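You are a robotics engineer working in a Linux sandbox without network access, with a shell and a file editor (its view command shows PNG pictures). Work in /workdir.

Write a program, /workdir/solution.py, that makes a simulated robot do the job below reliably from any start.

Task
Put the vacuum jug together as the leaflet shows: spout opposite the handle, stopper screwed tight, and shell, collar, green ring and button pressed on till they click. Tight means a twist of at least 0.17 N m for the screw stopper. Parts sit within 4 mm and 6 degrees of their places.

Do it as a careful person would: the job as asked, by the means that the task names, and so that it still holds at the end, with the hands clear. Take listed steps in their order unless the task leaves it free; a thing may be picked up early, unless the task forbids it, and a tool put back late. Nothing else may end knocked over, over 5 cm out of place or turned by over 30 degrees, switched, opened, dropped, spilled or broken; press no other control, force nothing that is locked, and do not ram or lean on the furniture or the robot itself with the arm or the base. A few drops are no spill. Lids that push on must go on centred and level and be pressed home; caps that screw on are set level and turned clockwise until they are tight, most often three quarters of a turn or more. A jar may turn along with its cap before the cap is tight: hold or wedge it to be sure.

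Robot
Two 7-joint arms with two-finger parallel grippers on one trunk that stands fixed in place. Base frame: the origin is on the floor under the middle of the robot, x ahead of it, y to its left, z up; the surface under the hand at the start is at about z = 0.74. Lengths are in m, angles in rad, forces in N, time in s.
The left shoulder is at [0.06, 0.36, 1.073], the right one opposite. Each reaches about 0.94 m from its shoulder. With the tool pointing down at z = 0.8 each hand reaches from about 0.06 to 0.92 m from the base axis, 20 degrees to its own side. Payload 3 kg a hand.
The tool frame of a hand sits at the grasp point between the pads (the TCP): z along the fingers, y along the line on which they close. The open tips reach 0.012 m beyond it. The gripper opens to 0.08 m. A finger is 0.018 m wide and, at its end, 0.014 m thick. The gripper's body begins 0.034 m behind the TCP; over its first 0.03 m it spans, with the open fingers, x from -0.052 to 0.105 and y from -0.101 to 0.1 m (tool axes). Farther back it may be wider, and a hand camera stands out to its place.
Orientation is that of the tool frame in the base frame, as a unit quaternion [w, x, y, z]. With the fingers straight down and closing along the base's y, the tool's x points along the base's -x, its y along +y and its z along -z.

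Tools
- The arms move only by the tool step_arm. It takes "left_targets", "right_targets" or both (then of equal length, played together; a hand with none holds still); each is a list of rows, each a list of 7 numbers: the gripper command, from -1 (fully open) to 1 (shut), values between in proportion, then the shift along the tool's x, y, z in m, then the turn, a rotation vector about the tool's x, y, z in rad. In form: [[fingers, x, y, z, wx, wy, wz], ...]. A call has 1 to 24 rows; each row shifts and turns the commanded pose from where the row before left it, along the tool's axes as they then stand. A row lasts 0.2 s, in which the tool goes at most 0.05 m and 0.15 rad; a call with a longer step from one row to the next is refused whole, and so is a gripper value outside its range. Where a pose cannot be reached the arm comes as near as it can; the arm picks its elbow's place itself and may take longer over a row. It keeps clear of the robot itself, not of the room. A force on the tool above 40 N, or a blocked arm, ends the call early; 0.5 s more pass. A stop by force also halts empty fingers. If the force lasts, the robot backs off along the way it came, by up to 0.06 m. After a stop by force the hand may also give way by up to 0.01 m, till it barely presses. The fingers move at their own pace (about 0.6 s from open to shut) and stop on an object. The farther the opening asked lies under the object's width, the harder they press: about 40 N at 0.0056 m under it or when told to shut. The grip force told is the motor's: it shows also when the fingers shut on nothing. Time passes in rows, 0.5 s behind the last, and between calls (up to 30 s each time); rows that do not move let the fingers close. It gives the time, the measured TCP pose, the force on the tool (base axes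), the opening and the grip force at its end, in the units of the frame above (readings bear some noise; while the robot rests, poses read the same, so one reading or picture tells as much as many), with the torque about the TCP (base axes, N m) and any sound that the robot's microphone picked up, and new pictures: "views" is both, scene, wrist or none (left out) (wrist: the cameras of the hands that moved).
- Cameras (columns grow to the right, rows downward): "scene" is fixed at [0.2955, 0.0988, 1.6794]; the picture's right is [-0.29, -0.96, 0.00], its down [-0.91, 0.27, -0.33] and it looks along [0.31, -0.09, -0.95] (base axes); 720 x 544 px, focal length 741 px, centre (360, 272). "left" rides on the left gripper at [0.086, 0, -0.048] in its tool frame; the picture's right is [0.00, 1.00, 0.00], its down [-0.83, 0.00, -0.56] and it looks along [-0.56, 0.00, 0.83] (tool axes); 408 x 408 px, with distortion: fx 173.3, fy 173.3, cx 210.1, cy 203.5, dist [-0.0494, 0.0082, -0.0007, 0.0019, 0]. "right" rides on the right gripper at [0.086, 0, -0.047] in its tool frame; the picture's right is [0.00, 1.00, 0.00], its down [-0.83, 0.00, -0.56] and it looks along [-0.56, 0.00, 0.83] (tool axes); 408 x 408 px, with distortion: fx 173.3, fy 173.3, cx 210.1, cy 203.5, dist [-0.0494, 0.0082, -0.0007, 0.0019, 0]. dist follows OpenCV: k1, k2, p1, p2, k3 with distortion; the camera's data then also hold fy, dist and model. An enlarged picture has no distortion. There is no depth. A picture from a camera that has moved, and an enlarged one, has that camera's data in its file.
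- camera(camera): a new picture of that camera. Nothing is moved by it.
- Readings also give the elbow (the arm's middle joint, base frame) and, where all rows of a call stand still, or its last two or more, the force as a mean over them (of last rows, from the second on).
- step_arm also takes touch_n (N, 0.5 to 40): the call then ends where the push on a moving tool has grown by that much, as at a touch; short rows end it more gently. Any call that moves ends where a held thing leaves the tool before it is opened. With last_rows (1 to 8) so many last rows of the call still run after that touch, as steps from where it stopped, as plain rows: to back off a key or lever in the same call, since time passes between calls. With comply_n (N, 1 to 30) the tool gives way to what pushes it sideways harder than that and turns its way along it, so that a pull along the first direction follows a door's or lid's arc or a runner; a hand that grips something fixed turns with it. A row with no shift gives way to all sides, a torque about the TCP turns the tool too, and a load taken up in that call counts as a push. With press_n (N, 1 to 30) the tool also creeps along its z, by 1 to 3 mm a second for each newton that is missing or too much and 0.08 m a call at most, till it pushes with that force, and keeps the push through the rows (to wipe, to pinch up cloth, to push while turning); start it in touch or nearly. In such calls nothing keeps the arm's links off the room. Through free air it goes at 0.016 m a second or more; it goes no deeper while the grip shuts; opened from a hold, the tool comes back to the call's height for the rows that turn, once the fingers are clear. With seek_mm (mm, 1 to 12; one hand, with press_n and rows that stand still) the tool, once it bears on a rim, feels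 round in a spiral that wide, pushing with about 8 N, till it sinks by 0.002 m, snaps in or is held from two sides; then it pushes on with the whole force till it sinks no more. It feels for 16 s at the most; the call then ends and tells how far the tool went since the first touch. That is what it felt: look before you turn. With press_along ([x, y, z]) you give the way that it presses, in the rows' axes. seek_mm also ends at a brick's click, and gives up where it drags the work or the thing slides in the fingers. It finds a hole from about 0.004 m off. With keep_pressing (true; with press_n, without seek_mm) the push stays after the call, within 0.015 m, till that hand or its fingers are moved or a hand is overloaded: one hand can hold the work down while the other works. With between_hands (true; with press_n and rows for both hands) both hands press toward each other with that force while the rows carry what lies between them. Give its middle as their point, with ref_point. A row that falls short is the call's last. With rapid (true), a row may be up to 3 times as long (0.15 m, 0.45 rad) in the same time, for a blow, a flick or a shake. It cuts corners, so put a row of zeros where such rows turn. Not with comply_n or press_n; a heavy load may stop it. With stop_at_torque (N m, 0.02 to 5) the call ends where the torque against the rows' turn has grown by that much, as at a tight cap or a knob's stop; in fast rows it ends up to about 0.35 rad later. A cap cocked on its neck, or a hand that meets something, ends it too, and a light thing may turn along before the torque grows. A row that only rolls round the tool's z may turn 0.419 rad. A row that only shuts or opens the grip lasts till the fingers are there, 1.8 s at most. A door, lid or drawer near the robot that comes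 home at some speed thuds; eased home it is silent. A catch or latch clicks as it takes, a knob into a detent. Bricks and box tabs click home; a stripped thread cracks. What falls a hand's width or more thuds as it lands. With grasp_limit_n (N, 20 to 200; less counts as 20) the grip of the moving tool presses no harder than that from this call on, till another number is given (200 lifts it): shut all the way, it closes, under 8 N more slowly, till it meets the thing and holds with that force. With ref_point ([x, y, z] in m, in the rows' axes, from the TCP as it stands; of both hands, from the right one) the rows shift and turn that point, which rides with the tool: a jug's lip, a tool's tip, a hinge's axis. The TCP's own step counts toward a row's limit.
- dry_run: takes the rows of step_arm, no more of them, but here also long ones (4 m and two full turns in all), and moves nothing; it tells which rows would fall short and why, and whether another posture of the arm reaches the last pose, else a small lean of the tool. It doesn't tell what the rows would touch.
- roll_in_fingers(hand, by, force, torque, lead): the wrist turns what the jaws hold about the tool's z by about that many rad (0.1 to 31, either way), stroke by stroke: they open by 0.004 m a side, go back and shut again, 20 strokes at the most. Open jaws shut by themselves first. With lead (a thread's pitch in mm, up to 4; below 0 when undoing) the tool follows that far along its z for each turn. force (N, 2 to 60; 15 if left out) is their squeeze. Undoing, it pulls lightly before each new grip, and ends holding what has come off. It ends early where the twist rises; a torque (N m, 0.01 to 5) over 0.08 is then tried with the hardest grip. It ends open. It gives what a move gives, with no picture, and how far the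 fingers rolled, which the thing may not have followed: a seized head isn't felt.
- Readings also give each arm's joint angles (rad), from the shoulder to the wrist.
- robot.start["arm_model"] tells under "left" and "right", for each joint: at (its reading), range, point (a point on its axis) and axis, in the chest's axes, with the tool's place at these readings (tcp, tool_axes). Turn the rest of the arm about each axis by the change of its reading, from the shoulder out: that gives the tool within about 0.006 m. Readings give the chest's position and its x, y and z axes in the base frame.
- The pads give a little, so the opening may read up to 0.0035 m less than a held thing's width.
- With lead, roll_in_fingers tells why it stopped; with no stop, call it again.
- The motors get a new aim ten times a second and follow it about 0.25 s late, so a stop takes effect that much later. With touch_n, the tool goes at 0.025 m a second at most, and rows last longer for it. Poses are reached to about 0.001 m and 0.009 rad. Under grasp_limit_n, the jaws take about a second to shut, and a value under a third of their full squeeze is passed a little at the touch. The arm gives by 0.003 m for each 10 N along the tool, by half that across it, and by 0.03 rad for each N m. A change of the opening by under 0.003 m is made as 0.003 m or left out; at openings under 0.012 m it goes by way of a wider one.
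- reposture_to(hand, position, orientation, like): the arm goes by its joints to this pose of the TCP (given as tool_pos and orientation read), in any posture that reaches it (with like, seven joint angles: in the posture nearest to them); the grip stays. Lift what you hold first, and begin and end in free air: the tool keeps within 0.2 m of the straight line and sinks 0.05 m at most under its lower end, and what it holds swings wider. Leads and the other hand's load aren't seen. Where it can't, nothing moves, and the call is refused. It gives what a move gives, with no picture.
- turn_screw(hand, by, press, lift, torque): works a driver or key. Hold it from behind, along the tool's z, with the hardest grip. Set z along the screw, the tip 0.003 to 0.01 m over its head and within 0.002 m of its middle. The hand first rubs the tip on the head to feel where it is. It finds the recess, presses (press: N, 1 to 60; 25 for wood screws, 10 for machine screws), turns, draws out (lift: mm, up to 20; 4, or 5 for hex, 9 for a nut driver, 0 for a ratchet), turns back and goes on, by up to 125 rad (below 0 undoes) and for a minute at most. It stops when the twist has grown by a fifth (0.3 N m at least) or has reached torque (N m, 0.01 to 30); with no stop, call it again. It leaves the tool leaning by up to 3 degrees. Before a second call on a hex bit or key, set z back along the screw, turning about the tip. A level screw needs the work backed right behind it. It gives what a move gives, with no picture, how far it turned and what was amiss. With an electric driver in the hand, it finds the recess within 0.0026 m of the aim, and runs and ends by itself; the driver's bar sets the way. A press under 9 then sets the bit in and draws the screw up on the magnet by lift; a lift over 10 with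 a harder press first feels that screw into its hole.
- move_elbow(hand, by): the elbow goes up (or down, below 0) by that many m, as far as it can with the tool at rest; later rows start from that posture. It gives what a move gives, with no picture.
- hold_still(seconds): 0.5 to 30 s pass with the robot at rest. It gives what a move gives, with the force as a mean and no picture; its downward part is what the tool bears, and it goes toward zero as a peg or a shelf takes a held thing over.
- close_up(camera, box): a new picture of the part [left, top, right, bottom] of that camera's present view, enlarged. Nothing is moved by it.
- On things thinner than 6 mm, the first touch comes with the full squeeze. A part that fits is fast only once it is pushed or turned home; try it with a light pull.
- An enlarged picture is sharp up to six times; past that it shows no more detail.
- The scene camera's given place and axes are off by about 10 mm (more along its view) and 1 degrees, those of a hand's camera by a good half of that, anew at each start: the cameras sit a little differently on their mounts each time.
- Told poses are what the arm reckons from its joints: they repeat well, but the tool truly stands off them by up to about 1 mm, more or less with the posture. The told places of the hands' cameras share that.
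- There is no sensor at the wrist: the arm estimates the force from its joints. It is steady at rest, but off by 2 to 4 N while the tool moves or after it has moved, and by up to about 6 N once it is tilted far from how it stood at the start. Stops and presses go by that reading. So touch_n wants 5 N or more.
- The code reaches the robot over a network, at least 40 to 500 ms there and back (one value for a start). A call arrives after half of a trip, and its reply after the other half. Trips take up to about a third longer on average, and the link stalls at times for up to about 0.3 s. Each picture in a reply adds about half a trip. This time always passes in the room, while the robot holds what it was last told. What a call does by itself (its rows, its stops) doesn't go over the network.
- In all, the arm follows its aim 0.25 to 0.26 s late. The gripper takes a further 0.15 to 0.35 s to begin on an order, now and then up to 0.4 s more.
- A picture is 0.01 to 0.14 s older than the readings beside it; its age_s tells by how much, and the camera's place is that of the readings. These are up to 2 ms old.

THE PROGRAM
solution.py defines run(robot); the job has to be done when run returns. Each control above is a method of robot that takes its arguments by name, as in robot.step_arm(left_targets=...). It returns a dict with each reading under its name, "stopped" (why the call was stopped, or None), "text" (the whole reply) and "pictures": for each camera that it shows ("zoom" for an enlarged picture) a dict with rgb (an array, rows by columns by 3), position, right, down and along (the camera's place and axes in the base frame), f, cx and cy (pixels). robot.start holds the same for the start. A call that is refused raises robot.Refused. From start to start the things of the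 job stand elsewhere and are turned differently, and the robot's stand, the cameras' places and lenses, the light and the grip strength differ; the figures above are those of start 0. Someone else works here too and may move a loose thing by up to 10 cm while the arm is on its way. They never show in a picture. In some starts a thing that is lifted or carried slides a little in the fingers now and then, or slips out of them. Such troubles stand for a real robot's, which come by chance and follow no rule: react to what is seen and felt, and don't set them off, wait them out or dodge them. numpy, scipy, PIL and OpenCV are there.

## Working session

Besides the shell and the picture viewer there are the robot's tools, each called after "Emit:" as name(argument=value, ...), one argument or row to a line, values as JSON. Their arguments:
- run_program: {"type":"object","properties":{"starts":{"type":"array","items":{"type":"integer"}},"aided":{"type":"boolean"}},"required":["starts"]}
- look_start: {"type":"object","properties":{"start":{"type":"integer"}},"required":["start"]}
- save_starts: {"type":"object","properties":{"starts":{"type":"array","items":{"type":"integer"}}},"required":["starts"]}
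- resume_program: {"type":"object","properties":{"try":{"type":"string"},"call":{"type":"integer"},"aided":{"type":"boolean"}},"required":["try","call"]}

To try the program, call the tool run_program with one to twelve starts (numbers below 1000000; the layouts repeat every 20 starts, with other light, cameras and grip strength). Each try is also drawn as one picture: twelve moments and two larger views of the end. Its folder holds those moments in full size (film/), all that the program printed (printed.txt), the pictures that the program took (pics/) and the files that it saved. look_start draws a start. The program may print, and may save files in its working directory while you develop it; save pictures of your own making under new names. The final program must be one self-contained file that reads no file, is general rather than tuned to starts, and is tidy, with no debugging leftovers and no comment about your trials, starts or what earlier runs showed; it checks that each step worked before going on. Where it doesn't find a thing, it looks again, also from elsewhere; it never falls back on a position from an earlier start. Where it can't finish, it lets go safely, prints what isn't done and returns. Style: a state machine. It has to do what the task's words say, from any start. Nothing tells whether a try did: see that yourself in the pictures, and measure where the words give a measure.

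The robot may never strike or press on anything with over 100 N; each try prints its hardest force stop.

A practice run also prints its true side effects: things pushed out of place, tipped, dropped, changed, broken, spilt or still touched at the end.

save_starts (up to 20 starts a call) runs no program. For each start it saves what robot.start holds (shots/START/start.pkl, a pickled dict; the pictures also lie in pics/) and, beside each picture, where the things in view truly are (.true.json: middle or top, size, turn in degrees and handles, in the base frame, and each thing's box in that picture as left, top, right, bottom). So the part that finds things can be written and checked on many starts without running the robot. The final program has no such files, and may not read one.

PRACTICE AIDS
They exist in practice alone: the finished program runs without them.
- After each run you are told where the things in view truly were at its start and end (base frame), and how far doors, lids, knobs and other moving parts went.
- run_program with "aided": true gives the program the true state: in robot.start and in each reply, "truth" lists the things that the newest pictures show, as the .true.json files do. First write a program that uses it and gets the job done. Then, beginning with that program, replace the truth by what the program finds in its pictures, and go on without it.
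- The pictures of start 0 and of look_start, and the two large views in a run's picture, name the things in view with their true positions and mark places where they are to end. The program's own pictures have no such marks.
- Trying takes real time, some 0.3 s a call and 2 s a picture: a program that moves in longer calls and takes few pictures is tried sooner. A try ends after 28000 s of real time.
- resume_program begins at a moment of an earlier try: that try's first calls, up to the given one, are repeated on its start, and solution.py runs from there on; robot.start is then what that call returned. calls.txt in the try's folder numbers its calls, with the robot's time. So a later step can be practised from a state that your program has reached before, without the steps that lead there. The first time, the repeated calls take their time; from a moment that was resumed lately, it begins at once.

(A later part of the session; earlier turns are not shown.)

```bash
cd /workdir; cat src/d_arm.py src/e_room.py
```

```text
# ---------------------------------------------------------------- the arms

class Camera:
    """A hand camera: where it is told to sit on the tool, and the correction to that."""

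    def __init__(self, picture, tool):
        self.fix = Pose()
        self.mount = Pose()
        self.calibrated = False
        self.lens = View(picture, self, 0.0)
        self.mount = tool.inverse() @ self.lens.told

    def frame(self, tool, points):
        """The square of the picture that shows these points, as far as it can."""
        pixels = self.lens.project(points, tool @ self.mount @ self.fix)
        size = min(self.lens.clear.shape)
        low, high = np.clip(pixels.min(0), 0, size), np.clip(pixels.max(0), 0, size)
        side = int(np.clip((high - low).max(), size / 6, size))
        left, top = np.clip((low + high - side) / 2, 0, size - side).astype(int).tolist()
        return [left, top, left + side, top + side]


class Arm:
    """An arm with its gripper and camera.

    part is the name of what it holds, and hold that part's pose in the tool's frame.
    barred lists the tool poses to which it has failed to come down.
    """
    WIDEST = 0.08
    UPPER_ARM, FOREARM, WRIST_OFFSET, HAND = 0.3266, 0.3928, 0.088, 0.207
    ELBOW_SET = 0.255
    ROLL_RANGE = (-3.648, 2.077)
    GIVE = 0.4 * MM
    MOST_ROWS = 24

    def __init__(self, robot, side):
        self.robot, self.side = robot, side
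        self.sign = 1 if side == "left" else -1
        self.shoulder = np.array([0.06, 0.36 * self.sign, 1.073])
        self.fingers = -1.0
        self.part, self.hold = None, Pose()
        self.bias = np.zeros(3)
        self.heard = Counter()
        self.barred = []
        self.read(robot.start)
        self.camera = Camera(robot.start["pictures"][side], self.pose)

    def read(self, reply):
        w, x, y, z = reply[f"{self.side}_orientation"]
        self.pose = Pose(reply[f"{self.side}_tool_pos"] + self.bias, Rotation.from_quat([x, y, z, w]).as_matrix())
        self.push = reply[f"{self.side}_force"][2]
        self.twist = reply[f"{self.side}_moment"][2]
        self.opening = reply[f"{self.side}_grip_width"]
        self.gripping = self.opening > 3 * MM and reply[f"{self.side}_grip_force"] > 1
        self.joints = reply[f"{self.side}_joint angles"]
        self.elbow = np.array(reply[f"{self.side}_elbow"])
        self.stopped = reply["stopped"]
        self.heard.update(str(reply.get("heard")).split(", "))
        self.time = reply["t"]

    @property
    def part_pose(self):
        return self.pose @ self.hold

    @property
    def load(self):
        return self.hold.place(SHAPES[self.part].cloud) if self.part else None

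    @property
    def spread(self):
        """The opening that the fingers have or are on their way to."""
        return max(self.opening, (1 - self.fingers) * self.WIDEST / 2)

    @property
    def press_way(self):
        """The way (tool axes) to press straight down; the arm gives outward under the load."""
        return (0.2 * heading(bearing(self.shoulder - self.pose.p)) - UP) @ self.pose.R

    def posture(self, tool):
        """Where the raised elbow and the wrist are for a tool pose, and the angle of the last joint."""
        root, elbow = tool.p - self.HAND * tool.axis, self.shoulder + self.UPPER_ARM * UP
        for _ in range(3):
            back = unit(elbow - root - (elbow - root) @ tool.axis * tool.axis)
            wrist = root + self.WRIST_OFFSET * back
            span = np.linalg.norm(wrist - self.shoulder)
            out = (wrist - self.shoulder) / span
            cosine = np.clip((self.UPPER_ARM ** 2 + span ** 2 - self.FOREARM ** 2) / (2 * span * self.UPPER_ARM), -1, 1)
            elbow = self.shoulder + self.UPPER_ARM * (cosine * out + np.sqrt(1 - cosine ** 2) * unit(UP - out[2] * out))
        middle = np.mean(self.ROLL_RANGE)
        return elbow, wrist, middle + wrap(self.sign * bearing(back @ tool.R) - middle)

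    def reaches(self, tool, strictly=True):
        _, wrist, roll = self.posture(tool)
        spare_roll, near, far = (0.15, 0.24, 0.708) if strictly else (0.0, 0.21, 0.714)
        other = self.shoulder * [1, -1, 1]
        if strictly and any(apart(tool.p, pose.p) < 0.025 and np.linalg.norm(tool.R - pose.R) < 0.35 for pose in self.barred):
            return False
        return (near < np.linalg.norm(wrist - self.shoulder) < far
                and min(apart(wrist, other), apart(tool.p - self.HAND * tool.axis, other)) > near + 0.01
                and self.ROLL_RANGE[0] + spare_roll < roll < self.ROLL_RANGE[1] - spare_roll)

    def can_follow(self, way):
        """Asks the robot, without moving, whether the arm gets through these poses."""
        way = [self.pose, *way[::-len(way) // self.MOST_ROWS][::-1]]
        steps = [last.inverse() @ pose for last, pose in zip(way, way[1:])]
        reply = self.robot.dry_run(**{f"{self.side}_targets": [self.row(step.p, turn_of(step.R)) for step in steps]})
        return "every row is in reach" in reply["text"]

    def roll_left(self, way):
        """How far the last joint can still turn the tool clockwise (1) or anticlockwise (-1)."""
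        _, _, roll = self.posture(self.pose)
        return (roll - self.ROLL_RANGE[0] if way * self.sign > 0 else self.ROLL_RANGE[1] - roll) - 0.25

    def sweep(self, start, goal):
        """Poses from start to goal, turning the way round that the last joint allows."""
        swing = bearing(goal.p - self.shoulder) - bearing(start.p - self.shoulder)
        likely = self.sign * (self.posture(goal)[2] - self.posture(start)[2]) + swing
        spin = likely + wrap(bearing(goal.R[:, 1]) - bearing(start.R[:, 1]) - likely)
        lean = turn_of((turn_z(spin) @ start.R).T @ goal.R)
        count = int(max(np.linalg.norm(goal.p - start.p) / 0.04, np.hypot(spin, np.linalg.norm(lean)) / 0.13)) + 1
        return [Pose(start.p + share * (goal.p - start.p), turn_z(share * spin) @ start.R @ turn(share * lean))
                for share in np.arange(1, count + 1) / count]

    def row(self, shift=(0, 0, 0), spin=(0, 0, 0)):
        return [self.fingers, *map(float, shift), *map(float, spin)]

    def rows(self, way, step):
        rows, last = [], self.pose
        for pose in way:
            shift, spin = pose.p - last.p, turn_of(last.R.T @ pose.R)
            count = int(max(np.linalg.norm(shift) / step, np.linalg.norm(spin) / 0.14)) + 1
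            rows += [self.row(shift @ last.R @ turn(spin * i / count) / count, spin / count) for i in range(count)]
            last = pose
        return rows

    def play(self, rows, **options):
        self.read(self.robot.step_arm(**{f"{self.side}_targets": rows}, **options))
        if self.part and not self.gripping:
            part, self.part = self.part, None
            raise Trouble(f"the {part} has left the fingers")

    def move(self, *way, step=0.045):
        """Goes through these poses in free air."""
        rows = self.rows(way, step) + [self.row()]
        for first in range(0, len(rows), self.MOST_ROWS):
            batch, expected = rows[first:first + self.MOST_ROWS], self.pose
            for row in batch:
                expected = expected @ Pose(row[1:4], turn(row[4:]))
            self.play(batch)
            if self.stopped or np.linalg.norm(self.pose.p - expected.p) > 0.015:
                self.barred.append(way[-1])
                raise Trouble(f"the {self.side} arm did not get where it was sent")

    def raise_elbow(self):
        """Brings the elbow, which wanders on long moves, back up. Tells whether the shoulder allowed it."""
        if np.linalg.norm(self.elbow - self.posture(self.pose)[0]) > 0.03:
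            self.read(self.robot.move_elbow(hand=self.side, by=0.3))
        return np.linalg.norm(self.elbow - self.posture(self.pose)[0]) < 0.06 and abs(self.joints[2]) < 1.0

    def unwind(self):
        """Goes, by the joints and in free air, to the plain posture for the present pose."""
        elbow, wrist, roll = self.posture(self.pose)
        swing, upper = bearing(wrist - self.shoulder), elbow - self.shoulder
        lean = np.arctan2(upper @ heading(swing), upper[2]) - self.ELBOW_SET
        like = [-self.sign * swing, lean, 0.0, self.joints[3], 0.0, self.joints[5], roll]
        x, y, z, w = Rotation.from_matrix(self.pose.R).as_quat().tolist()
        self.read(self.robot.reposture_to(hand=self.side, position=self.pose.p.tolist(), orientation=[w, x, y, z],
                                          like=[float(angle) for angle in like]))

    def settle(self, goal):
        """Corrects what a contact or the joints' friction has left of an error in the pose."""
        for _ in range(3):
            if np.linalg.norm(self.pose.p - goal.p) > 0.6 * MM:
                self.move(goal)

    def descend(self, depth, step):
        """Feels its way straight down. Tells how far short of the depth a touch has stopped it."""
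        goal = self.pose.p[2] - depth
        while self.pose.p[2] > goal + MM:
            before = self.pose.p[2]
            self.play(self.rows([self.pose.at_height(goal)], step)[:self.MOST_ROWS], touch_n=6)
            if before - self.pose.p[2] < 1.5 * MM:
                break
            step = min(step, 1.5 * MM) if self.stopped else step
        return self.pose.p[2] - goal

    def set_fingers(self, opening):
        self.fingers = float(np.clip(1 - 2 * opening / self.WIDEST, -1, 1))

    def grip(self, opening, **options):
        self.set_fingers(opening)
        self.play([self.row()], **options)

    def view(self, picture):
        """A picture of this arm's camera. It also tells the tool's pose more finely than the readings."""
        view = View(picture, self.camera, self.opening)
        if self.camera.calibrated:
            self.bias = self.bias + view.tool.p - self.pose.p
            self.pose = view.tool
        return view

    def look_around(self):
        return self.view(self.robot.camera(camera=self.side)["pictures"][self.side])

    def look_at(self, shape, pose, margin):
        """An enlarged picture of a shape and the margin round it."""
        points = pose.place(shape.extent)[:, None] + margin * np.vstack([np.eye(3), -np.eye(3)])
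        box = self.camera.frame(self.pose, points.reshape(-1, 3))
        return self.view(self.robot.close_up(camera=self.side, box=box)["pictures"]["zoom"])

    def hide_part(self, view):
        if self.part:
            view.hide(self.part_pose.place(SHAPES[self.part].hull))
        return view

# ---------------------------------------------------------------- keeping clear

HAND_BOXES = [([-0.053, -0.102, -0.16], [0.053, 0.102, -0.034]), ([0.0, -0.035, -0.12], [0.106, 0.035, -0.033])]
WRIST_RADIUS = 0.065
PLATE_OFFSET = 0.08
CAMERA_OFFSET = 0.086
AMPLE = 0.03


def distance_to_segment(points, a, b):
    share = np.clip((points - a) @ (b - a) / ((b - a) @ (b - a)), 0, 1)
    return np.linalg.norm(points - a - share[:, None] * (b - a), axis=1).min()


def clearance(arm, tool, opening, obstacles, load=None, stray=0.0):
    """The least gap between the arm at this pose and the obstacles (points); none if it touches the table.

    load: the points of a held part, in the tool's frame. stray: how far the forearm may be off its course.
    """
    boxes = HAND_BOXES + [([-0.01, -opening / 2 - 0.017, -0.012], [0.01, opening / 2 + 0.017, 0.012]),
                          ([-0.011, -opening / 2 - 0.028, -0.034], [0.011, opening / 2 + 0.028, -0.012])]
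    if load is not None:
        boxes.append((load.min(0), load.max(0)))
    low, high = np.array(boxes).transpose(1, 0, 2)
    middles, halves = (low + high) / 2, (high - low) / 2
    if (tool.place(middles[:2])[:, 2] - halves[:2] @ np.abs(tool.R[2])).min() < TABLE_Z + 2 * MM:
        return 0.0
    gap, local = AMPLE, tool.local(obstacles)
    local = local[np.all((local > low.min(0) - AMPLE) & (local < high.max(0) + AMPLE), axis=1)]
    if len(local):
        gap = min(gap, np.linalg.norm(np.maximum(np.abs(local[:, None] - middles) - halves, 0), axis=2).min())
    elbow, wrist, _ = arm.posture(tool)
    root = tool.p - arm.HAND * tool.axis
    plate = wrist + arm.sign * PLATE_OFFSET * unit(np.cross(wrist - arm.shoulder, UP))
    tall = obstacles[obstacles[:, 2] > min(root[2], wrist[2]) - WRIST_RADIUS - stray - AMPLE]
    if len(tall):
        links = [(root, wrist), (wrist, elbow), (plate, (plate + elbow) / 2)]
        gap = min(gap, *(distance_to_segment(tall, a, b) - WRIST_RADIUS - stray for a, b in links))
    return float(gap)


def descent_clearance(arm, tool, opening, obstacles, load=None):
    """The least gap on the way down to this pose; below zero if it is out of reach."""
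    if not (arm.reaches(tool) and arm.reaches(tool.raised(np.clip(1.1 - tool.p[2], 0, 0.1)))):
        return -1.0
    gap = AMPLE
    for lift in (0.0, 0.03, 0.07, 0.12, 0.18):
        if gap > 0:
            gap = min(gap, clearance(arm, tool.raised(lift), opening, obstacles, load))
    return gap


def roomiest(arm, tools, opening, obstacles, load, enough):
    """The handiest of these tool poses that has enough room, else the one with the most; and its gap.

    Poses come first from which the camera can be brought over the same spot.
    """
    def awkwardness(tool):
        overhead = Pose(tool.p - CAMERA_OFFSET * tool.R[:, 0] + 0.05 * UP, tool.R)
        return abs(arm.posture(tool)[2] + 0.3) + 10 * (not arm.reaches(overhead))

    best, best_gap = None, 0.0
    for tool in sorted(tools, key=awkwardness):
        gap = descent_clearance(arm, tool, opening, obstacles, load)
        if gap > best_gap:
            best, best_gap = tool, gap
        if gap >= enough:
            break
    return best, best_gap


def vantage(arm, point, yaw, obstacles, back, height):
    """A free tool pose that has the camera so far behind a point and at least so high over it, or None."""
    R = tool_down(point, yaw).R
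    for lift in np.arange(height, max(height + 0.1, 0.42), 0.02):
        tool = Pose(point - back * heading(yaw) + lift * UP - R @ arm.camera.mount.p, R)
        if descent_clearance(arm, tool, arm.spread, obstacles, arm.load) > 0.015:
            return tool
    return None


def route(arm, goal, obstacles):
    """The lowest way up and across to over the goal that keeps well clear of everything."""
    best, best_gap, load = None, 0.0, arm.load
    stray = min(0.2 * apart(arm.pose.p, goal.p), 0.04)
    for height in np.arange(min(arm.pose.p[2], goal.p[2]), 1.3, 0.03):
        first, last = (pose.raised(max(height - pose.p[2], 0)) for pose in (arm.pose, goal))
        across = arm.sweep(first, last)
        if not all(arm.reaches(pose, strictly=False) for pose in across):
            continue
        gap = min(clearance(arm, pose, arm.spread, obstacles, load, stray) for pose in [first, *across])
        if load is not None:
            gap = min(gap, *(pose.place(load)[:, 2].min() - TABLE_Z for pose in [first, *across]))
        if gap > best_gap + 0.002:
            best, best_gap = [first, *across], gap
        if best_gap >= 0.018:
            break
    if best is None:
        arm.barred.append(goal)
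        raise Trouble(f"there is no free way for the {arm.side} arm")
    return best
```

```bash
cd /workdir; cat src/f_find.py src/g_plan.py
```

```text
# ---------------------------------------------------------------- finding things

WORKPLACE = np.array([[0.2, -0.54], [0.86, 0.42]])
HUES = {"cushion": (21, 9), "seal": (211, 16), "ring": (128, 32), "button": (3, 9)}
SEARCH_ORDER = ["seal", "ring", "button", "cushion", "shell", "liner", "collar", "stopper", "basket"]
SHELL_AXIS_Z = TABLE_Z + SHAPES["shell"].radius
HANDLE_DROOP = 0.49


def lying_shell(middle, yaw, hand):
    """The shell on its side, its neck toward yaw and its handle on the table to the left (1) or right (-1)."""
    axis = heading(yaw)
    handle = hand * np.cos(HANDLE_DROOP) * np.cross(UP, axis) - np.sin(HANDLE_DROOP) * UP
    base = np.r_[middle[:2], SHELL_AXIS_Z] - SHAPES["shell"].middle[2] * axis
    return Pose(base, np.column_stack([-handle, np.cross(handle, axis), axis]))


def cells(area, size):
    """The middles of the squares that cover an area of the table, in rows and columns."""
    x, y = np.meshgrid(*(np.arange(low + size / 2, high + size / 2 - 1e-6, size) for low, high in area.T), indexing="ij")
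    return np.stack([x, y, np.full_like(x, TABLE_Z)], -1)


def best_views(views, point, count):
    """The nearest views that show this point."""
    shown = [view for view in views if view.clear[view.index(view.project(point))]]
    return sorted(shown, key=lambda view: np.linalg.norm(view.pose.p - point))[:count]


def scan(views, shape, poses_at, area, size, step):
    """The shape's best match in each square of the area, the likeliest first."""
    found = []
    for middle in cells(area, size).reshape(-1, 3):
        near = best_views(views, middle, 4)
        if near:
            found.append(best_match(near, shape, poses_at(middle), grid(step, [size / 2, size / 2, 0]), step))
    return [pose for pose, _ in sorted(found, key=lambda match: -match[1])]


def colour_share(views, name, pose):
    """How much of the part's top has the part's colour; for a grey part, how much has no colour."""
    shape = SHAPES[name]
    top = circle(shape.radius - 4 * MM, shape.height - MM, 5 * MM)[0]
    shares = []
    for view in views:
        hsv, seen = view.colours(pose.place(top))
        hue, slack = HUES.get(name, (0, 0))
        right = (np.abs((hsv[:, 0] - hue + 180) % 360 - 180) < slack) & (hsv[:, 1] > 0.2) if slack else hsv[:, 1] < 0.45
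        shares += right[seen].tolist()
    return np.mean(shares) if shares else 0.0


def find_leaflet(views):
    area = np.array([[0.5, -0.4], [1.1, 0.4]])
    found = scan(views, LEAFLET, lambda p: [upright(p, yaw) for yaw in np.arange(-0.6, 0.61, 0.06)], area, 0.2, 0.01)
    poses = [pose.turned(by) for pose in found[:3] for by in (-0.03, 0, 0.03)]
    return best_match(views, LEAFLET, poses, grid(0.005, [0.015, 0.015, 0]), 0.006)[0]


def find_part(views, name, taken, area=WORKPLACE, step=4 * MM, base=0.0):
    """The likeliest pose of a part in the area, or None.

    taken: points that other things take up. base: how high over the table the part stands.
    """
    whole, body = SHAPES[name], SHAPES[name].round_part()
    found = scan(views, body, lambda p: [upright(p + base * UP)], area, 15 * step, step)
    if name == "shell" and not base:
        lying = scan(views, body, lambda p: [lying_shell(p, yaw, 1) for yaw in angles(24)], area, 0.17, 0.012)
        found = found[:6] + lying[:10]
    rated = []
    for pose in found:
        middle, lies = pose.place(body.middle), pose.tilt > 1
        near = best_views(views, middle, 5)
        if len(rated) == 16:
            break
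        if not near or np.hypot(*(taken - middle).T[:2]).min() < 0.8 * body.radius or colour_share(near, name, pose) < 0.3:
            continue
        shape = whole if lies else body
        if lies:
            yaws = bearing(pose.axis) + np.arange(-0.15, 0.16, 0.05)
            poses = [lying_shell(middle, yaw, hand) for yaw in yaws for hand in (1, -1)]
            pose, _ = best_match(near, shape, poses, grid(0.003, [0.012, 0.012, 0]), 0.003)
        pose, quality = fit(near, shape, pose, doubt(step, 0, 0, 0.03 * lies), Pose(middle))
        shown = agreement(near, body, pose, np.zeros((1, 3)), 0.7 * step, 3)[0]
        rated.append(((quality + shown) / 2 * min(1, len(near) / 2), pose))
    score, pose = max(rated, key=lambda match: match[0], default=(0, None))
    if score < 0.3:
        return None
    if whole.rods and pose.tilt < 1:
        pose, _ = turned_to_fit(best_views(views, pose.place(body.middle), 5), whole, pose, np.pi)
    return pose


class TableMap:
    """Where the table is bare, and where things stand on it that are no part of the job."""
    AREA = np.array([[0.1, -0.85], [1.1, 0.6]])
    CELL = 0.005
    SLICE, TALLEST = 0.085, 0.175

    def __init__(self, views, parts, known):
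        """The views must hide the known things, whose points are given."""
        self.cells = cells(self.AREA, self.CELL)
        among = np.vstack([line(a.p, b.p, 0.01) for a, b in itertools.combinations(parts, 2)])
        among[:, 2] = TABLE_Z
        plain = [self.like_table(view, among) for view in views]
        beside_known = cKDTree(known[:, :2]).query(self.cells[..., :2], distance_upper_bound=0.015)[0] < 1
        bare, seen = self.votes(views, plain, 0.0)
        table = max(self.patches((bare > seen / 3) | beside_known, 13), key=np.sum)
        rows, cols = (np.flatnonzero(table.sum(axis) > 40) for axis in (1, 0))
        self.outline = self.cells[rows[[0, -1]], cols[[0, -1]], :2]
        whole = cv2.morphologyEx(table.astype(np.uint8), cv2.MORPH_CLOSE, np.ones((5, 5), np.uint8))
        self.room = np.minimum(cv2.distanceTransform(whole, cv2.DIST_L2, 3) * self.CELL, self.margin(self.cells))
        bare, seen = self.votes(views, plain, self.SLICE)
        self.foreign = np.zeros((0, 3))
        for patch in self.patches((bare == 0) & (seen >= 2) & ~beside_known & (self.margin(self.cells) > 0.12), 4):
            if patch.sum() > 300:
                solid = cv2.erode(cv2.dilate(patch.astype(np.uint8), np.ones((11, 11))), np.ones((9, 9)))
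                wall = self.cells[solid > cv2.erode(solid, np.ones((3, 3)))][::2]
                roof = self.cells[::3, ::3][solid[::3, ::3] > 0] + self.TALLEST * UP
                self.foreign = np.vstack([self.foreign, roof, *(wall + z * UP for z in np.linspace(0.03, self.TALLEST, 8))])

    @staticmethod
    def patches(mask, least_width):
        wide = cv2.morphologyEx(mask.astype(np.uint8), cv2.MORPH_OPEN, np.ones((least_width,) * 2, np.uint8))
        count, labels = cv2.connectedComponents(wide)
        return [labels == label for label in range(1, count)]

    @staticmethod
    def like_table(view, among):
        at = view.index(view.project(among))
        samples = view.tone[at][view.clear[at] > 0]
        if len(samples) < 50:
            return None
        ratio = np.log(view.tone / np.median(samples, axis=0))
        light = ratio.mean(2)
        tint = np.abs(ratio - light[..., None]).max(2)
        rough = np.linalg.norm(np.concatenate(view.slopes(), 2), axis=2)
        return (tint < 0.035) & (np.abs(light + 0.05) < 0.3) & (cv2.blur(rough, (3, 3)) < 2.5 * view.faint)

    def votes(self, views, plain, height):
        """For each cell: how many views show the table behind it, and how many show it at all."""
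        bare = seen = 0
        for view, mask in zip(views, plain):
            if mask is not None:
                at = view.index(view.project(self.cells + height * UP))
                bare, seen = bare + (mask[at] & view.clear[at]), seen + view.clear[at]
        return bare, seen

    def margin(self, points):
        """How far inside the table's edge the points lie."""
        return np.minimum(points[..., :2] - self.outline[0], self.outline[1] - points[..., :2]).min(-1)

# ---------------------------------------------------------------- planning

# The leaflet's steps in their order.
#   onto:    the part of the jug that this one is aimed at
#   seat:    the height of its base in the finished jug
#   rest:    how far above the seat the hand stops before it presses, screws or lets go
#   entry:   how far above the seat it first meets the jug
#   grasp:   the height of the tool's centre over its base while it is held
#   side:    how far beside its axis that is; the seal is taken by its wall, so that it stays round
#   width:   its width there
#   squeeze: the grip's force (N)
#   pusher:  for a part that clicks, the opening at which the fingertips bear on it from above
Step = namedtuple("Step", "onto seat rest entry grasp side width squeeze pusher")
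STEPS = {
    "cushion": Step("foot", 0.005, 0.0, 0.006, 0.019, 0.0, 0.0432, 20, None),
    "liner": Step("foot", 0.021, 0.0, 0.013, 0.157, 0.0, 0.044, 40, None),
    "shell": Step("liner", 0.016, 0.001, 0.018, 0.1675, 0.0, 0.052, 200, 0.056),
    "seal": Step("liner", 0.179, 0.0, 0.006, 0.0185, 0.018, 0.0132, 20, None),
    "collar": Step("seal", 0.170, 0.001, 0.023, 0.036, 0.0, 0.06, 200, 0.04),
    "basket": Step("collar", 0.143, 0.0035, 0.075, 0.086, 0.0, 0.008, 20, None),
    "stopper": Step("collar", 0.198, 0.006, 0.028, 0.034, 0.0, 0.0512, 200, None),
    "ring": Step("stopper", 0.234, 0.001, 0.008, 0.0145, 0.0, 0.047, 200, 0.03),
    "button": Step("ring", 0.233, 0.001, 0.009, 0.0245, 0.0, 0.028, 200, 0.0),
}
LEANS = (0.0, -0.2, -0.33, -0.42, -0.48, -0.6, -0.7)
TIGHT, SAFE, ROOMY = 0.002, 0.007, 0.016
PAD = 0.006

# One arm takes a part, holds it so (its pose in the tool's frame) and brings it to the target:
# to its seat in the jug, to a free spot, or along the table to where it can be picked up.
Move = namedtuple("Move", "kind name arm hold target gap")
FIT, ASIDE, DRAG = "fit", "aside", "drag"


def seat_height(name):
    return STEPS[name].seat if name in STEPS else 0.0


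def approach_opening(name, pose):
    return STEPS[name].width + (0.018 if pose.tilt > 1 else 0.009 if STEPS[name].side else 0.012)


def grasps(name, pose, lean):
    """The tool poses at which a part can be gripped. A lying shell is taken by its neck, from the side."""
    if pose.tilt > 1:
        tools = [tool_down(pose.place([0, 0, 0.1545 + 0.009 * np.cos(slant) + 0.012 * np.sin(slant)]),
                           bearing(pose.axis) + (side < 0) * np.pi, side * slant)
                 for slant in (0.8, 0.55, 1.05) for side in (1, -1)]
        return [pose.turned(roll) @ pose.inverse() @ tool for roll in {lean, -lean} for tool in tools]
    if name == "collar":
        yaws = pose.yaw + np.add.outer([0, -0.35, 0.35, -0.7, 0.7], [np.pi, 0]).ravel()
    elif name == "shell":
        yaws = pose.yaw + np.outer([1.57, 2.0, 1.1, 2.5, 3.0], [1, -1]).ravel()
    else:
        yaws = angles(36)
    step, cloud = STEPS[name], pose.place(SHAPES[name].cloud)
    pads = pose.place(max(step.grasp - PAD, 2.5 * MM + PAD * np.cos(lean) + 0.009 * np.sin(abs(lean))) * UP)
    tools = [tool_down(pads, yaw, lean) @ Pose([0, side, -PAD]) for yaw in yaws for side in {step.side, -step.side}]
    return [tool for tool in tools if ((cloud - tool.p) @ tool.axis).min() > -0.032]


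def pins(name, pose):
    """The tool poses at which the fingertips can pin a part to the table and drag it, and their opening."""
    if pose.tilt > 1:
        return [tool_down(pose.place(0.06 * UP) + 0.047 * UP, bearing(pose.axis) + flip, lean)
                for lean in (0.0, 0.15, -0.15, 0.3, -0.3) for flip in (0, np.pi)], Arm.WIDEST
    return [tool_down(top(name, pose) + 0.012 * UP, yaw) for yaw in angles(36) if name == "collar"], STEPS[name].pusher


def any_way_round(point):
    return [upright(point, yaw) for yaw in angles(18)]


class World:
    """What stands where, and which move comes next. A part that is held or lost has no pose."""

    def __init__(self, arms):
        self.arms = arms
        self.parts = {}
        self.fitted = ["foot"]
        self.fixtures = np.zeros((0, 3))
        self.table = None
        self.margin = SAFE

    @property
    def to_do(self):
        return [name for name in STEPS if name not in self.fitted]

    def obstacles(self, *without):
        return np.vstack([self.fixtures, *(pose.place(SHAPES[name].cloud)
                                           for name, pose in self.parts.items() if name not in without)])

    def place_jug(self, point, yaw=None):
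        """Notes where the jug's axis is, and perhaps where its spout points."""
        yaw = self.parts.get("shell", Pose()).yaw if yaw is None else yaw
        for name in self.fitted:
            self.parts[name] = upright([point[0], point[1], TABLE_Z + seat_height(name)], yaw)

    def spout_yaw(self):
        """Where the spout is to point. The handle is kept away from what is still to be picked up."""
        if "shell" in self.fitted:
            return self.parts["shell"].yaw
        around = cKDTree(self.obstacles("foot", "cushion", "liner", "shell")[:, :2])
        return max(angles(24), key=lambda yaw: around.query((self.parts["foot"].p - 0.1 * heading(yaw))[:2])[0])

    def seats(self, name):
        point = self.parts["foot"].p + STEPS[name].seat * UP
        return [upright(point, self.spout_yaw())] if SHAPES[name].rods else any_way_round(point)

    def spots(self, name):
        """Free places on the table for a part, the best first."""
        shape, jug = SHAPES[name], self.parts["foot"].p
        origin = self.parts[name].place(shape.middle) if name in self.parts else jug
        spots = self.table.cells[::4, ::4][self.table.room[::4, ::4] > shape.radius + 0.05]
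        free = cKDTree(self.obstacles(name)[:, :2]).query(spots[:, :2])[0] - shape.radius
        from_jug, carried = (np.hypot(*(spots - point).T[:2]) for point in (jug, origin))
        merit = np.minimum(free, 0.1) + np.minimum(from_jug - shape.radius, 0.17) - 0.1 * (from_jug + carried)
        spots = spots[np.argsort(-merit)[:np.sum(free > 0.03)]]
        for _ in range(12):
            if len(spots):
                yield spots[0]
                spots = spots[np.hypot(*(spots - spots[0]).T[:2]) > 0.07]

    def placing(self, kind, name, arm, hold, targets, enough):
        """The move that sets a held part at the best of the targets."""
        obstacles = self.obstacles(name, *self.fitted * (kind == FIT))
        tools = [target @ hold.inverse() for target in targets]
        tool, gap = roomiest(arm, tools, STEPS[name].width + 0.008, obstacles, hold.place(SHAPES[name].cloud), enough)
        return Move(kind, name, arm, hold, tool and tool @ hold, gap)

    def picks(self, name, lean, enough):
        """The ways (arm, hold, gap) to pick a part up, those of the nearer arm first."""
        pose = self.parts[name]
        obstacles = self.obstacles(name, *self.fitted * (apart(pose.p, self.parts["foot"].p) < 0.02))
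        tools = grasps(name, pose, lean)
        for arm in sorted(self.arms, key=lambda arm: apart(arm.shoulder, pose.p)):
            for choice in [[tool] for tool in tools] if SHAPES[name].rods else [tools]:
                tool, gap = roomiest(arm, choice, approach_opening(name, pose), obstacles, None, enough)
                if gap >= self.margin:
                    yield arm, tool.inverse() @ pose, gap

    def transfer(self, kind, name, picks, targets, enough):
        """The roomiest move from one of the picks to one of the targets, or None."""
        best = None
        for arm, hold, gap in picks:
            if best is None or gap > best.gap:
                move = self.placing(kind, name, arm, hold, targets, min(gap, enough))
                if move.gap >= self.margin and (best is None or move.gap > best.gap):
                    best = move._replace(gap=min(gap, move.gap))
            if best and best.gap >= enough:
                break
        return best

    def lifts(self, name):
        """The ways to pick a part up only to set it down again; the hand leans if it must."""
        return next(filter(None, (list(self.picks(name, lean, ROOMY)) for lean in LEANS)), [])

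    def relocations(self, name):
        lifts = self.lifts(name)
        for spot in self.spots(name) if lifts else ():
            move = self.transfer(ASIDE, name, lifts, any_way_round(spot), ROOMY)
            if move:
                yield move

    def drags(self, name):
        """The moves that slide and turn a part on the table till it can be picked up, even if it lags behind."""
        pose, cloud, obstacles = self.parts[name], SHAPES[name].cloud, self.obstacles(name)
        tools, opening = pins(name, pose)
        starts = [(arm, tool) for tool in tools for arm in self.arms
                  if descent_clearance(arm, tool, opening, obstacles) >= self.margin]
        around, edge = cKDTree(obstacles[:, :2]), min(self.table.margin(pose.place(cloud)).min(), 0.02) - 0.01
        slides = [np.zeros(3), *(0.07 * heading(way) for way in angles(8))]
        for spin, slide in itertools.product((0.0, 0.7, -0.7, 1.1, -1.1, 1.5, -1.5) * bool(starts), slides):
            pivot = Pose(tools[0].p)
            stages = [Pose(pivot.p + share * slide, turn_z(share * spin)) @ pivot.inverse() for share in (0.35, 0.7, 1)]
            swept = np.vstack([(stage @ pose).place(cloud[::3]) for stage in stages])
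            if (around.query(swept[:, :2], distance_upper_bound=0.012)[0].min() < 1 or self.table.margin(swept).min() < edge
                    or not all(any(self.after(name, stage @ pose).picks(name, 0.0, SAFE)) for stage in stages[1:])):
                continue
            for arm, tool in starts:
                if all(descent_clearance(arm, stage @ tool, opening, obstacles) >= self.margin for stage in stages):
                    yield Move(DRAG, name, arm, tool.inverse() @ pose, stages[-1] @ pose, self.margin)
                    break

    def advance(self, name, enough):
        """The move that fits a part, or that stands it up so that it can be fitted; else None."""
        if self.parts[name].tilt < 1:
            return self.transfer(FIT, name, self.picks(name, 0.0, enough), self.seats(name), enough)
        moves = itertools.islice(self.relocations(name), 4)
        return next((move for move in moves if self.after(name, move.target).advance(name, self.margin)), None)

    def after(self, name, pose, fitted=False):
        world = copy.copy(self)
        world.parts, world.fitted = {**self.parts, name: pose}, self.fitted + [name] * fitted
        return world

    def hindrances(self):
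        """The steps to come that lack room: 1 if the part can be lifted now, 2 if it can be dragged, else 3."""
        world, found = self, {}
        for name in self.to_do:
            if not world.advance(name, self.margin):
                found[name] = 1 if self.lifts(name) else 2 if any(self.drags(name)) else 3
            world = world.after(name, world.seats(name)[0], True)
        return found

    def remedy(self, movable):
        """A move that makes room for the steps to come, or None."""
        hindrances = self.hindrances()
        for hindered in hindrances:
            def distance(name):
                return min(apart(self.parts[name].place(SHAPES[name].middle), self.parts[other].p)
                           + 0.05 * (other == "foot") for other in (hindered, "foot"))

            nearest = sorted(movable, key=lambda name: (name != hindered, distance(name)))[:4]
            for moves in [*map(self.relocations, nearest), self.drags(hindered)]:
                for move in itertools.islice(moves, 3):
                    if sum(self.after(move.name, move.target).hindrances().values()) < sum(hindrances.values()):
                        return move
        return None

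    def next_move(self):
        for margin in (SAFE, TIGHT):
            self.margin = margin
            move = self.advance(self.to_do[0], ROOMY)
            move = self.remedy(self.to_do[1:] if move else self.to_do) or move
            if move:
                return move
        raise Trouble(f"there is no room to get at the {self.to_do[0]}")
```

```bash
cd /workdir; sed -n 1,300p src/h_job.py
```

```text
# ---------------------------------------------------------------- the job

SURVEY_STATIONS = [(0.36, 0.28, -0.05), (0.59, 0.28, 0.3), (0.59, 0.05, 0.3), (0.36, 0.05, -0.05)]
CALIBRATION_STATIONS = [(1.6, 0.086, 0.21), (1.2, 0.22, 0.21), (0.2, 0.0, 0.21), (0.2, 0.086, 0.42), (0.0, 0.2, 0.36),
                        (0.0, 0.28, 0.21), (-1.2, 0.22, 0.21), (-2.9, 0.086, 0.21), (-2.9, 0.0, 0.33)]
JUG_BODIES = ("foot", "liner", "shell")
SHELL_BORE_Z = 0.151
FAINT, PLAIN, CLEAR = 0.22, 0.35, 0.45
LIGHT_PRESS = 7
MOST_TROUBLES, MOST_TIME = 14, 1450


class Job:
    """The state machine. A state is a method that returns the next state.

    survey -> calibrate -> locate -> choose -> approach -> drag -> survey
                                                        -> pick -> carry
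    carry -> set_aside -> choose
          -> aim -> (sleeve) -> insert -> press, release or screw and release -> inspect -> choose
    Trouble in any state leads to recover, and the last state is finish.
    """

    def __init__(self, robot):
        self.robot = robot
        self.arms = [Arm(robot, "left"), Arm(robot, "right")]
        self.world = World(self.arms)
        self.views = []
        self.move = None
        self.unchecked = None
        self.jug_lost = False
        self.troubles = 0
        self.setbacks = 0
        self.latched_before = 0
        self.twists = []
        self.doubts = []

    def run(self):
        state = self.survey
        while state:
            try:
                state = state()
            except (Trouble, self.robot.Refused) as trouble:
                print(f"{state.__name__}: {trouble}")
                self.troubles += 1
                state = self.recover if state != self.finish else None
        if self.latched < sum(STEPS[name].pusher is not None for name in self.world.fitted[1:]):
            self.doubts.append("a joint was not heard to click, or has come open")
        for name in self.world.to_do:
            print(f"Not done: the {name} is not fitted.")
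        for reason in self.doubts:
            print(f"Not sure: {reason}.")
        if not self.world.to_do and not self.doubts:
            print("The jug is put together.")

    @property
    def latched(self):
        """How many joints have clicked and not come open again, by what was heard."""
        return sum(arm.heard["snap"] - arm.heard["pop"] for arm in self.arms)

    @property
    def spent(self):
        return self.troubles > MOST_TROUBLES or self.arm.time > MOST_TIME

    # ------------------------------------------------------------ moving and measuring

    def travel(self, goal):
        """Goes up, across and down to the goal, and comes down only with the elbow where the plans have it."""
        arm, obstacles = self.arm, self.world.obstacles()
        way = route(arm, goal, obstacles)
        if apart(arm.pose.p, goal.p) < 0.11 and np.linalg.norm(goal.R - arm.pose.R) < 0.5:
            return arm.move(*way, goal)
        arm.move(*way)
        if not arm.raise_elbow():
            free_air = Pose(arm.shoulder + 0.45 * heading(bearing(goal.p - arm.shoulder)), goal.R).at_height(1.23)
            arm.move(*route(arm, free_air, obstacles), free_air)
            arm.unwind()
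            way = route(arm, goal, obstacles)
            arm.move(*way)
            arm.raise_elbow()
        if way[-1].p[2] > goal.p[2] + MM:
            arm.move(goal)

    def rehearse(self, tool):
        """Whether the arm can come down to this pose; if not, the pose is barred from later plans."""
        arm = self.arm
        if arm.can_follow([*route(arm, tool.raised(0.1), self.world.obstacles()), tool.raised(0.1), tool]):
            return True
        arm.barred.append(tool)
        if len(arm.barred) > 20:
            raise Trouble(f"the {arm.side} arm does not reach as it was planned")
        return False

    def park(self, arm):
        goal = tool_down([0.45, 0.6 * arm.sign, 1.2], 0.5 * arm.sign)
        if apart(arm.pose.p, goal.p) > 0.03:
            self.arm = arm
            self.travel(goal)

    def use(self, arm):
        self.park(self.arms[arm is self.arms[0]])
        self.arm = arm

    def overhead(self, point, tool):
        """Where the camera looks straight down on a point, with the hand turned as the tool is."""
        for back in (0.0, CAMERA_OFFSET / 2, CAMERA_OFFSET):
            found = vantage(self.arm, point, facing(tool), self.world.obstacles(), back, 0.1)
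            if found:
                return found
        return tool.raised(0.15)

    def measure(self, shape, guess, tools, reach, freedom):
        """Looks at a shape from each of the tool poses. Gives its pose, or None if it is not there."""
        self.views = []
        for tool in tools:
            self.travel(tool)
            self.views.append(self.arm.hide_part(self.arm.look_at(shape, guess, max(reach))))
            pose = home_in(self.views, shape, guess, reach)
            pose, _ = fit(self.views, shape, pose, freedom, Pose(pose.place(shape.middle)))
            if min(fit([view], shape, pose, doubt(0.3 * MM, 0.3 * MM))[1] for view in self.views) < PLAIN:
                return None
        return pose

    def measure_yaw(self, name, pose):
        """Looks at the handle or the spout, if need be from high above. Gives the pose turned to match."""
        arm, shape, yaw = self.arm, POINTERS[name], facing(self.arm.pose)
        found = [turned_to_fit([arm.look_at(shape, pose, 0.015)], shape, pose, 0.3)]
        for (back, height), swing in itertools.product([(0.025, 0.22), (0.045, 0.15)], (0.0, 0.8, -0.8, 1.8, -1.8)):
            if found[-1][1] >= CLEAR or len(found) > 4:
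                break
            tool = vantage(arm, top(name, pose), yaw + swing, self.world.obstacles(), back, height)
            if tool:
                self.travel(tool)
                turned, _ = turned_to_fit([arm.look_at(CLOSE[name], pose, 0.07)], shape, pose, np.pi)
                found.append(turned_to_fit([arm.look_at(shape, turned, 0.015)], shape, turned, 0.1))
        turned, quality = max(found, key=lambda match: match[1])
        if quality < PLAIN:
            raise Trouble(f"it is not to be seen how the {name} is turned")
        return turned

    def measure_hold(self):
        """Looks how the part sits in the fingers, since it may have slid. Tells whether that could be seen."""
        arm = self.arm
        if arm.part == "shell" and arm.hold.axis[2] > -0.99:
            return self.measure_swing()
        shape = CLOSE[arm.part]
        view = arm.look_at(SHAPES["collar"] if arm.part == "collar" else shape, arm.part_pose, 4 * MM)
        sideways = arm.part != "cushion"
        tilt = sideways and shape.height < 0.1
        pose = home_in([view], shape, arm.part_pose, [0, 2 * MM * sideways, 5 * MM], arm.pose.R)
        pose, quality = fit([view], shape, pose, [0, MM * sideways, MM, 0.01 * tilt, 0.02 * tilt, 0],
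                            Pose(pose.place(shape.middle), arm.pose.R))
        if quality < FAINT and sideways:
            return False
        if arm.part == "collar":
            turned, quality = turned_to_fit([view], SHAPES["collar"], pose, 0.1)
            pose = turned if quality >= CLEAR else pose
        arm.hold = arm.pose.inverse() @ pose
        return arm.part != "shell" or self.measure_skirt()

    def measure_skirt(self):
        """Finds from its lower end how the upright shell hangs."""
        arm = self.arm
        view = arm.look_at(SKIRT, arm.part_pose, 8 * MM)
        pose = arm.part_pose
        neck = Pose(top("shell", pose))
        skirt, _ = fit([view], SKIRT, home_in([view], SKIRT, pose, [8 * MM, 8 * MM, 0]), doubt(MM, 0))
        pose = neck @ Pose(R=turn_between(pose.axis, neck.p - skirt.p)) @ neck.inverse() @ pose
        pose, quality = fit([view], SKIRT, pose, doubt(0, 0, 0.005), neck)
        if quality >= PLAIN:
            arm.hold, self.views = arm.pose.inverse() @ pose, [view]
        return quality >= PLAIN

    def measure_swing(self):
        """Finds how far the shell, held at a slant, has swung toward plumb between the pads."""
        arm, shape, hinge = self.arm, SHAPES["shell"], Pose([0, 0, 0.005])
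        view = arm.look_at(shape, arm.part_pose, 0.05)
        axis, up = arm.hold.axis, arm.pose.R[2]
        plumb = wrap(np.arctan2(up[0], up[2]) - np.arctan2(axis[0], axis[2]))
        poses = [arm.pose @ hinge @ Pose(R=turn([0, swing, 0])) @ hinge.inverse() @ arm.hold
                 for swing in np.arange(min(plumb, 0) - 0.15, max(plumb, 0) + 0.15, 0.03)]
        pose, _ = best_match([view], shape, poses, grid(MM, [4 * MM, 2 * MM, 4 * MM]) @ arm.pose.R.T, MM, 8)
        pose, quality = fit([view], shape, pose, [2 * MM, MM, 2 * MM, 0.03, 0.03, 0.02], arm.pose)
        if quality >= PLAIN:
            arm.hold = arm.pose.inverse() @ pose
        return quality >= PLAIN

    def check_hold(self):
        if not self.measure_hold():
            raise Trouble(f"the {self.arm.part} does not sit right in the fingers")

    def line_up(self, goal):
        """Brings the held part to the goal, coming at it anew until the arm lands true."""
        arm = self.arm
        pilot = SHELL_BORE_Z * UP * (arm.part == "shell")
        for attempt in range(8):
            tool = goal @ arm.hold.inverse()
            aside = Pose(tool.p + 3 * MM * unit(np.cross(tool.p - arm.shoulder, UP)) + 4 * MM * UP, tool.R)
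            arm.move(aside, tool.raised(4 * MM), tool, step=0.02)
            self.check_hold()
            pose, slack = arm.part_pose, 1 + 0.2 * attempt
            lean = np.linalg.norm(pose.axis - goal.axis) * SHAPES[arm.part].height
            if apart(pose.place(pilot), goal.place(pilot)) < 0.3 * MM * slack and lean < MM * slack:
                return

    def push_home(self, most):
        """Pushes down by small steps until it clicks or the force has grown by most; then eases off."""
        arm, idle = self.arm, self.arm.push
        for _ in range(14):
            if self.latched > self.latched_before or arm.push - idle > most:
                break
            arm.play([arm.row(1.3 * MM * arm.press_way)])
        arm.play([arm.row(-arm.GIVE * max(arm.push - idle - 3, 0) * arm.press_way)])

    def let_go(self):
        arm, name = self.arm, self.move.name
        arm.part = None
        arm.grip(STEPS[name].width + (0.007 if arm.pose.tilt > 3 else 0.018))
        arm.move(arm.pose @ Pose([0, 0, -0.045]), step=0.02)

    # ------------------------------------------------------------ states: finding things

    def survey(self):
        """Takes pictures of the whole table, from other angles each time."""
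        yaw = (0.0, 0.4, -0.4)[self.troubles % 3]
        self.views = []
        for arm in sorted(self.arms, key=lambda arm: arm is not self.arm):
            self.use(arm)
            arm.set_fingers(arm.WIDEST)
            for x, y, pitch in SURVEY_STATIONS:
                self.travel(tool_down([x, y * arm.sign - 0.01, 1.1], yaw, pitch))
                self.views.append(arm.look_around())
        return self.locate if all(arm.camera.calibrated for arm in self.arms) else self.calibrate

    def calibrate(self):
        """Looks at the foot from many sides to learn how each camera sits on its hand."""
        self.world.fixtures = find_leaflet(self.views).place(LEAFLET.cloud)
        foot, shape = find_part(self.views, "foot", self.world.fixtures, step=8 * MM), SHAPES["foot"]
        if foot is None:
            raise Trouble("the foot is not to be seen")
        for arm in sorted(self.arms, key=lambda arm: arm is not self.arm):
            if arm.camera.calibrated:
                continue
            self.use(arm)
            views, mounts = [], []
            for roll, back, height in CALIBRATION_STATIONS:
                yaw = bearing(foot.p - arm.shoulder) + arm.sign * roll
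                tool = vantage(arm, foot.place(shape.height * UP), yaw, self.world.fixtures, back, height)
                if tool:
                    self.travel(tool)
                    views.append(arm.look_at(shape, foot, 0.02))
                    mounts.append(arm.pose.inverse() @ views[-1].told)
            foot, agreeing = calibrate(arm.camera, views, foot) if views else (foot, 0)
            if agreeing < max(3, 0.7 * len(views)):
                arm.camera.fix = Pose()
                raise Trouble("the views of the foot do not agree")
            arm.camera.mount = Pose(np.mean([mount.p for mount in mounts], 0),
                                    Rotation.from_matrix([mount.R for mount in mounts]).mean().as_matrix())
            arm.camera.calibrated = True
        self.world.place_jug(foot.p)
        return self.locate

    def find_jug(self, taken):
        """Looks in the views for the jug round its last place."""
        world = self.world
        outermost = [name for name in JUG_BODIES if name in world.fitted][-1]
        for name in [self.unchecked] * (self.unchecked in JUG_BODIES) + [outermost]:
            area = world.parts["foot"].p[:2] + [[-0.15], [0.15]]
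            pose = find_part(self.views, name, taken, area, base=seat_height(name))
            if pose:
                world.place_jug(pose.p, pose.yaw)
                self.jug_lost = False
                return
        raise Trouble("the jug is not to be seen")

    def locate(self):
        """Finds the leaflet, the loose parts and the free table in the survey's pictures."""
        world, views = self.world, self.views
        leaflet = find_leaflet(views)
        known = [leaflet.place(LEAFLET.cloud)]
        if self.jug_lost:
            self.find_jug(known[0])
        for view in views:
            view.hide(leaflet.place(LEAFLET.hull))
        parts = {}
        for name in world.fitted + [name for name in SEARCH_ORDER if name in world.to_do and name != self.unchecked]:
            pose = world.parts[name] if name in world.fitted else find_part(views, name, np.vstack([*known, world.fixtures]))
            if pose is None:
                raise Trouble(f"the {name} is not to be seen")
            parts[name] = pose
            known.append(pose.place(SHAPES[name].cloud))
            for view in views:
                view.hide(pose.place(SHAPES[name].hull))
        if world.table is None:
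            world.table = TableMap(views, parts.values(), np.vstack(known))
        world.parts, world.fixtures = parts, np.vstack([known[0], world.table.foreign])
        return self.choose

    def seek_jug(self):
```

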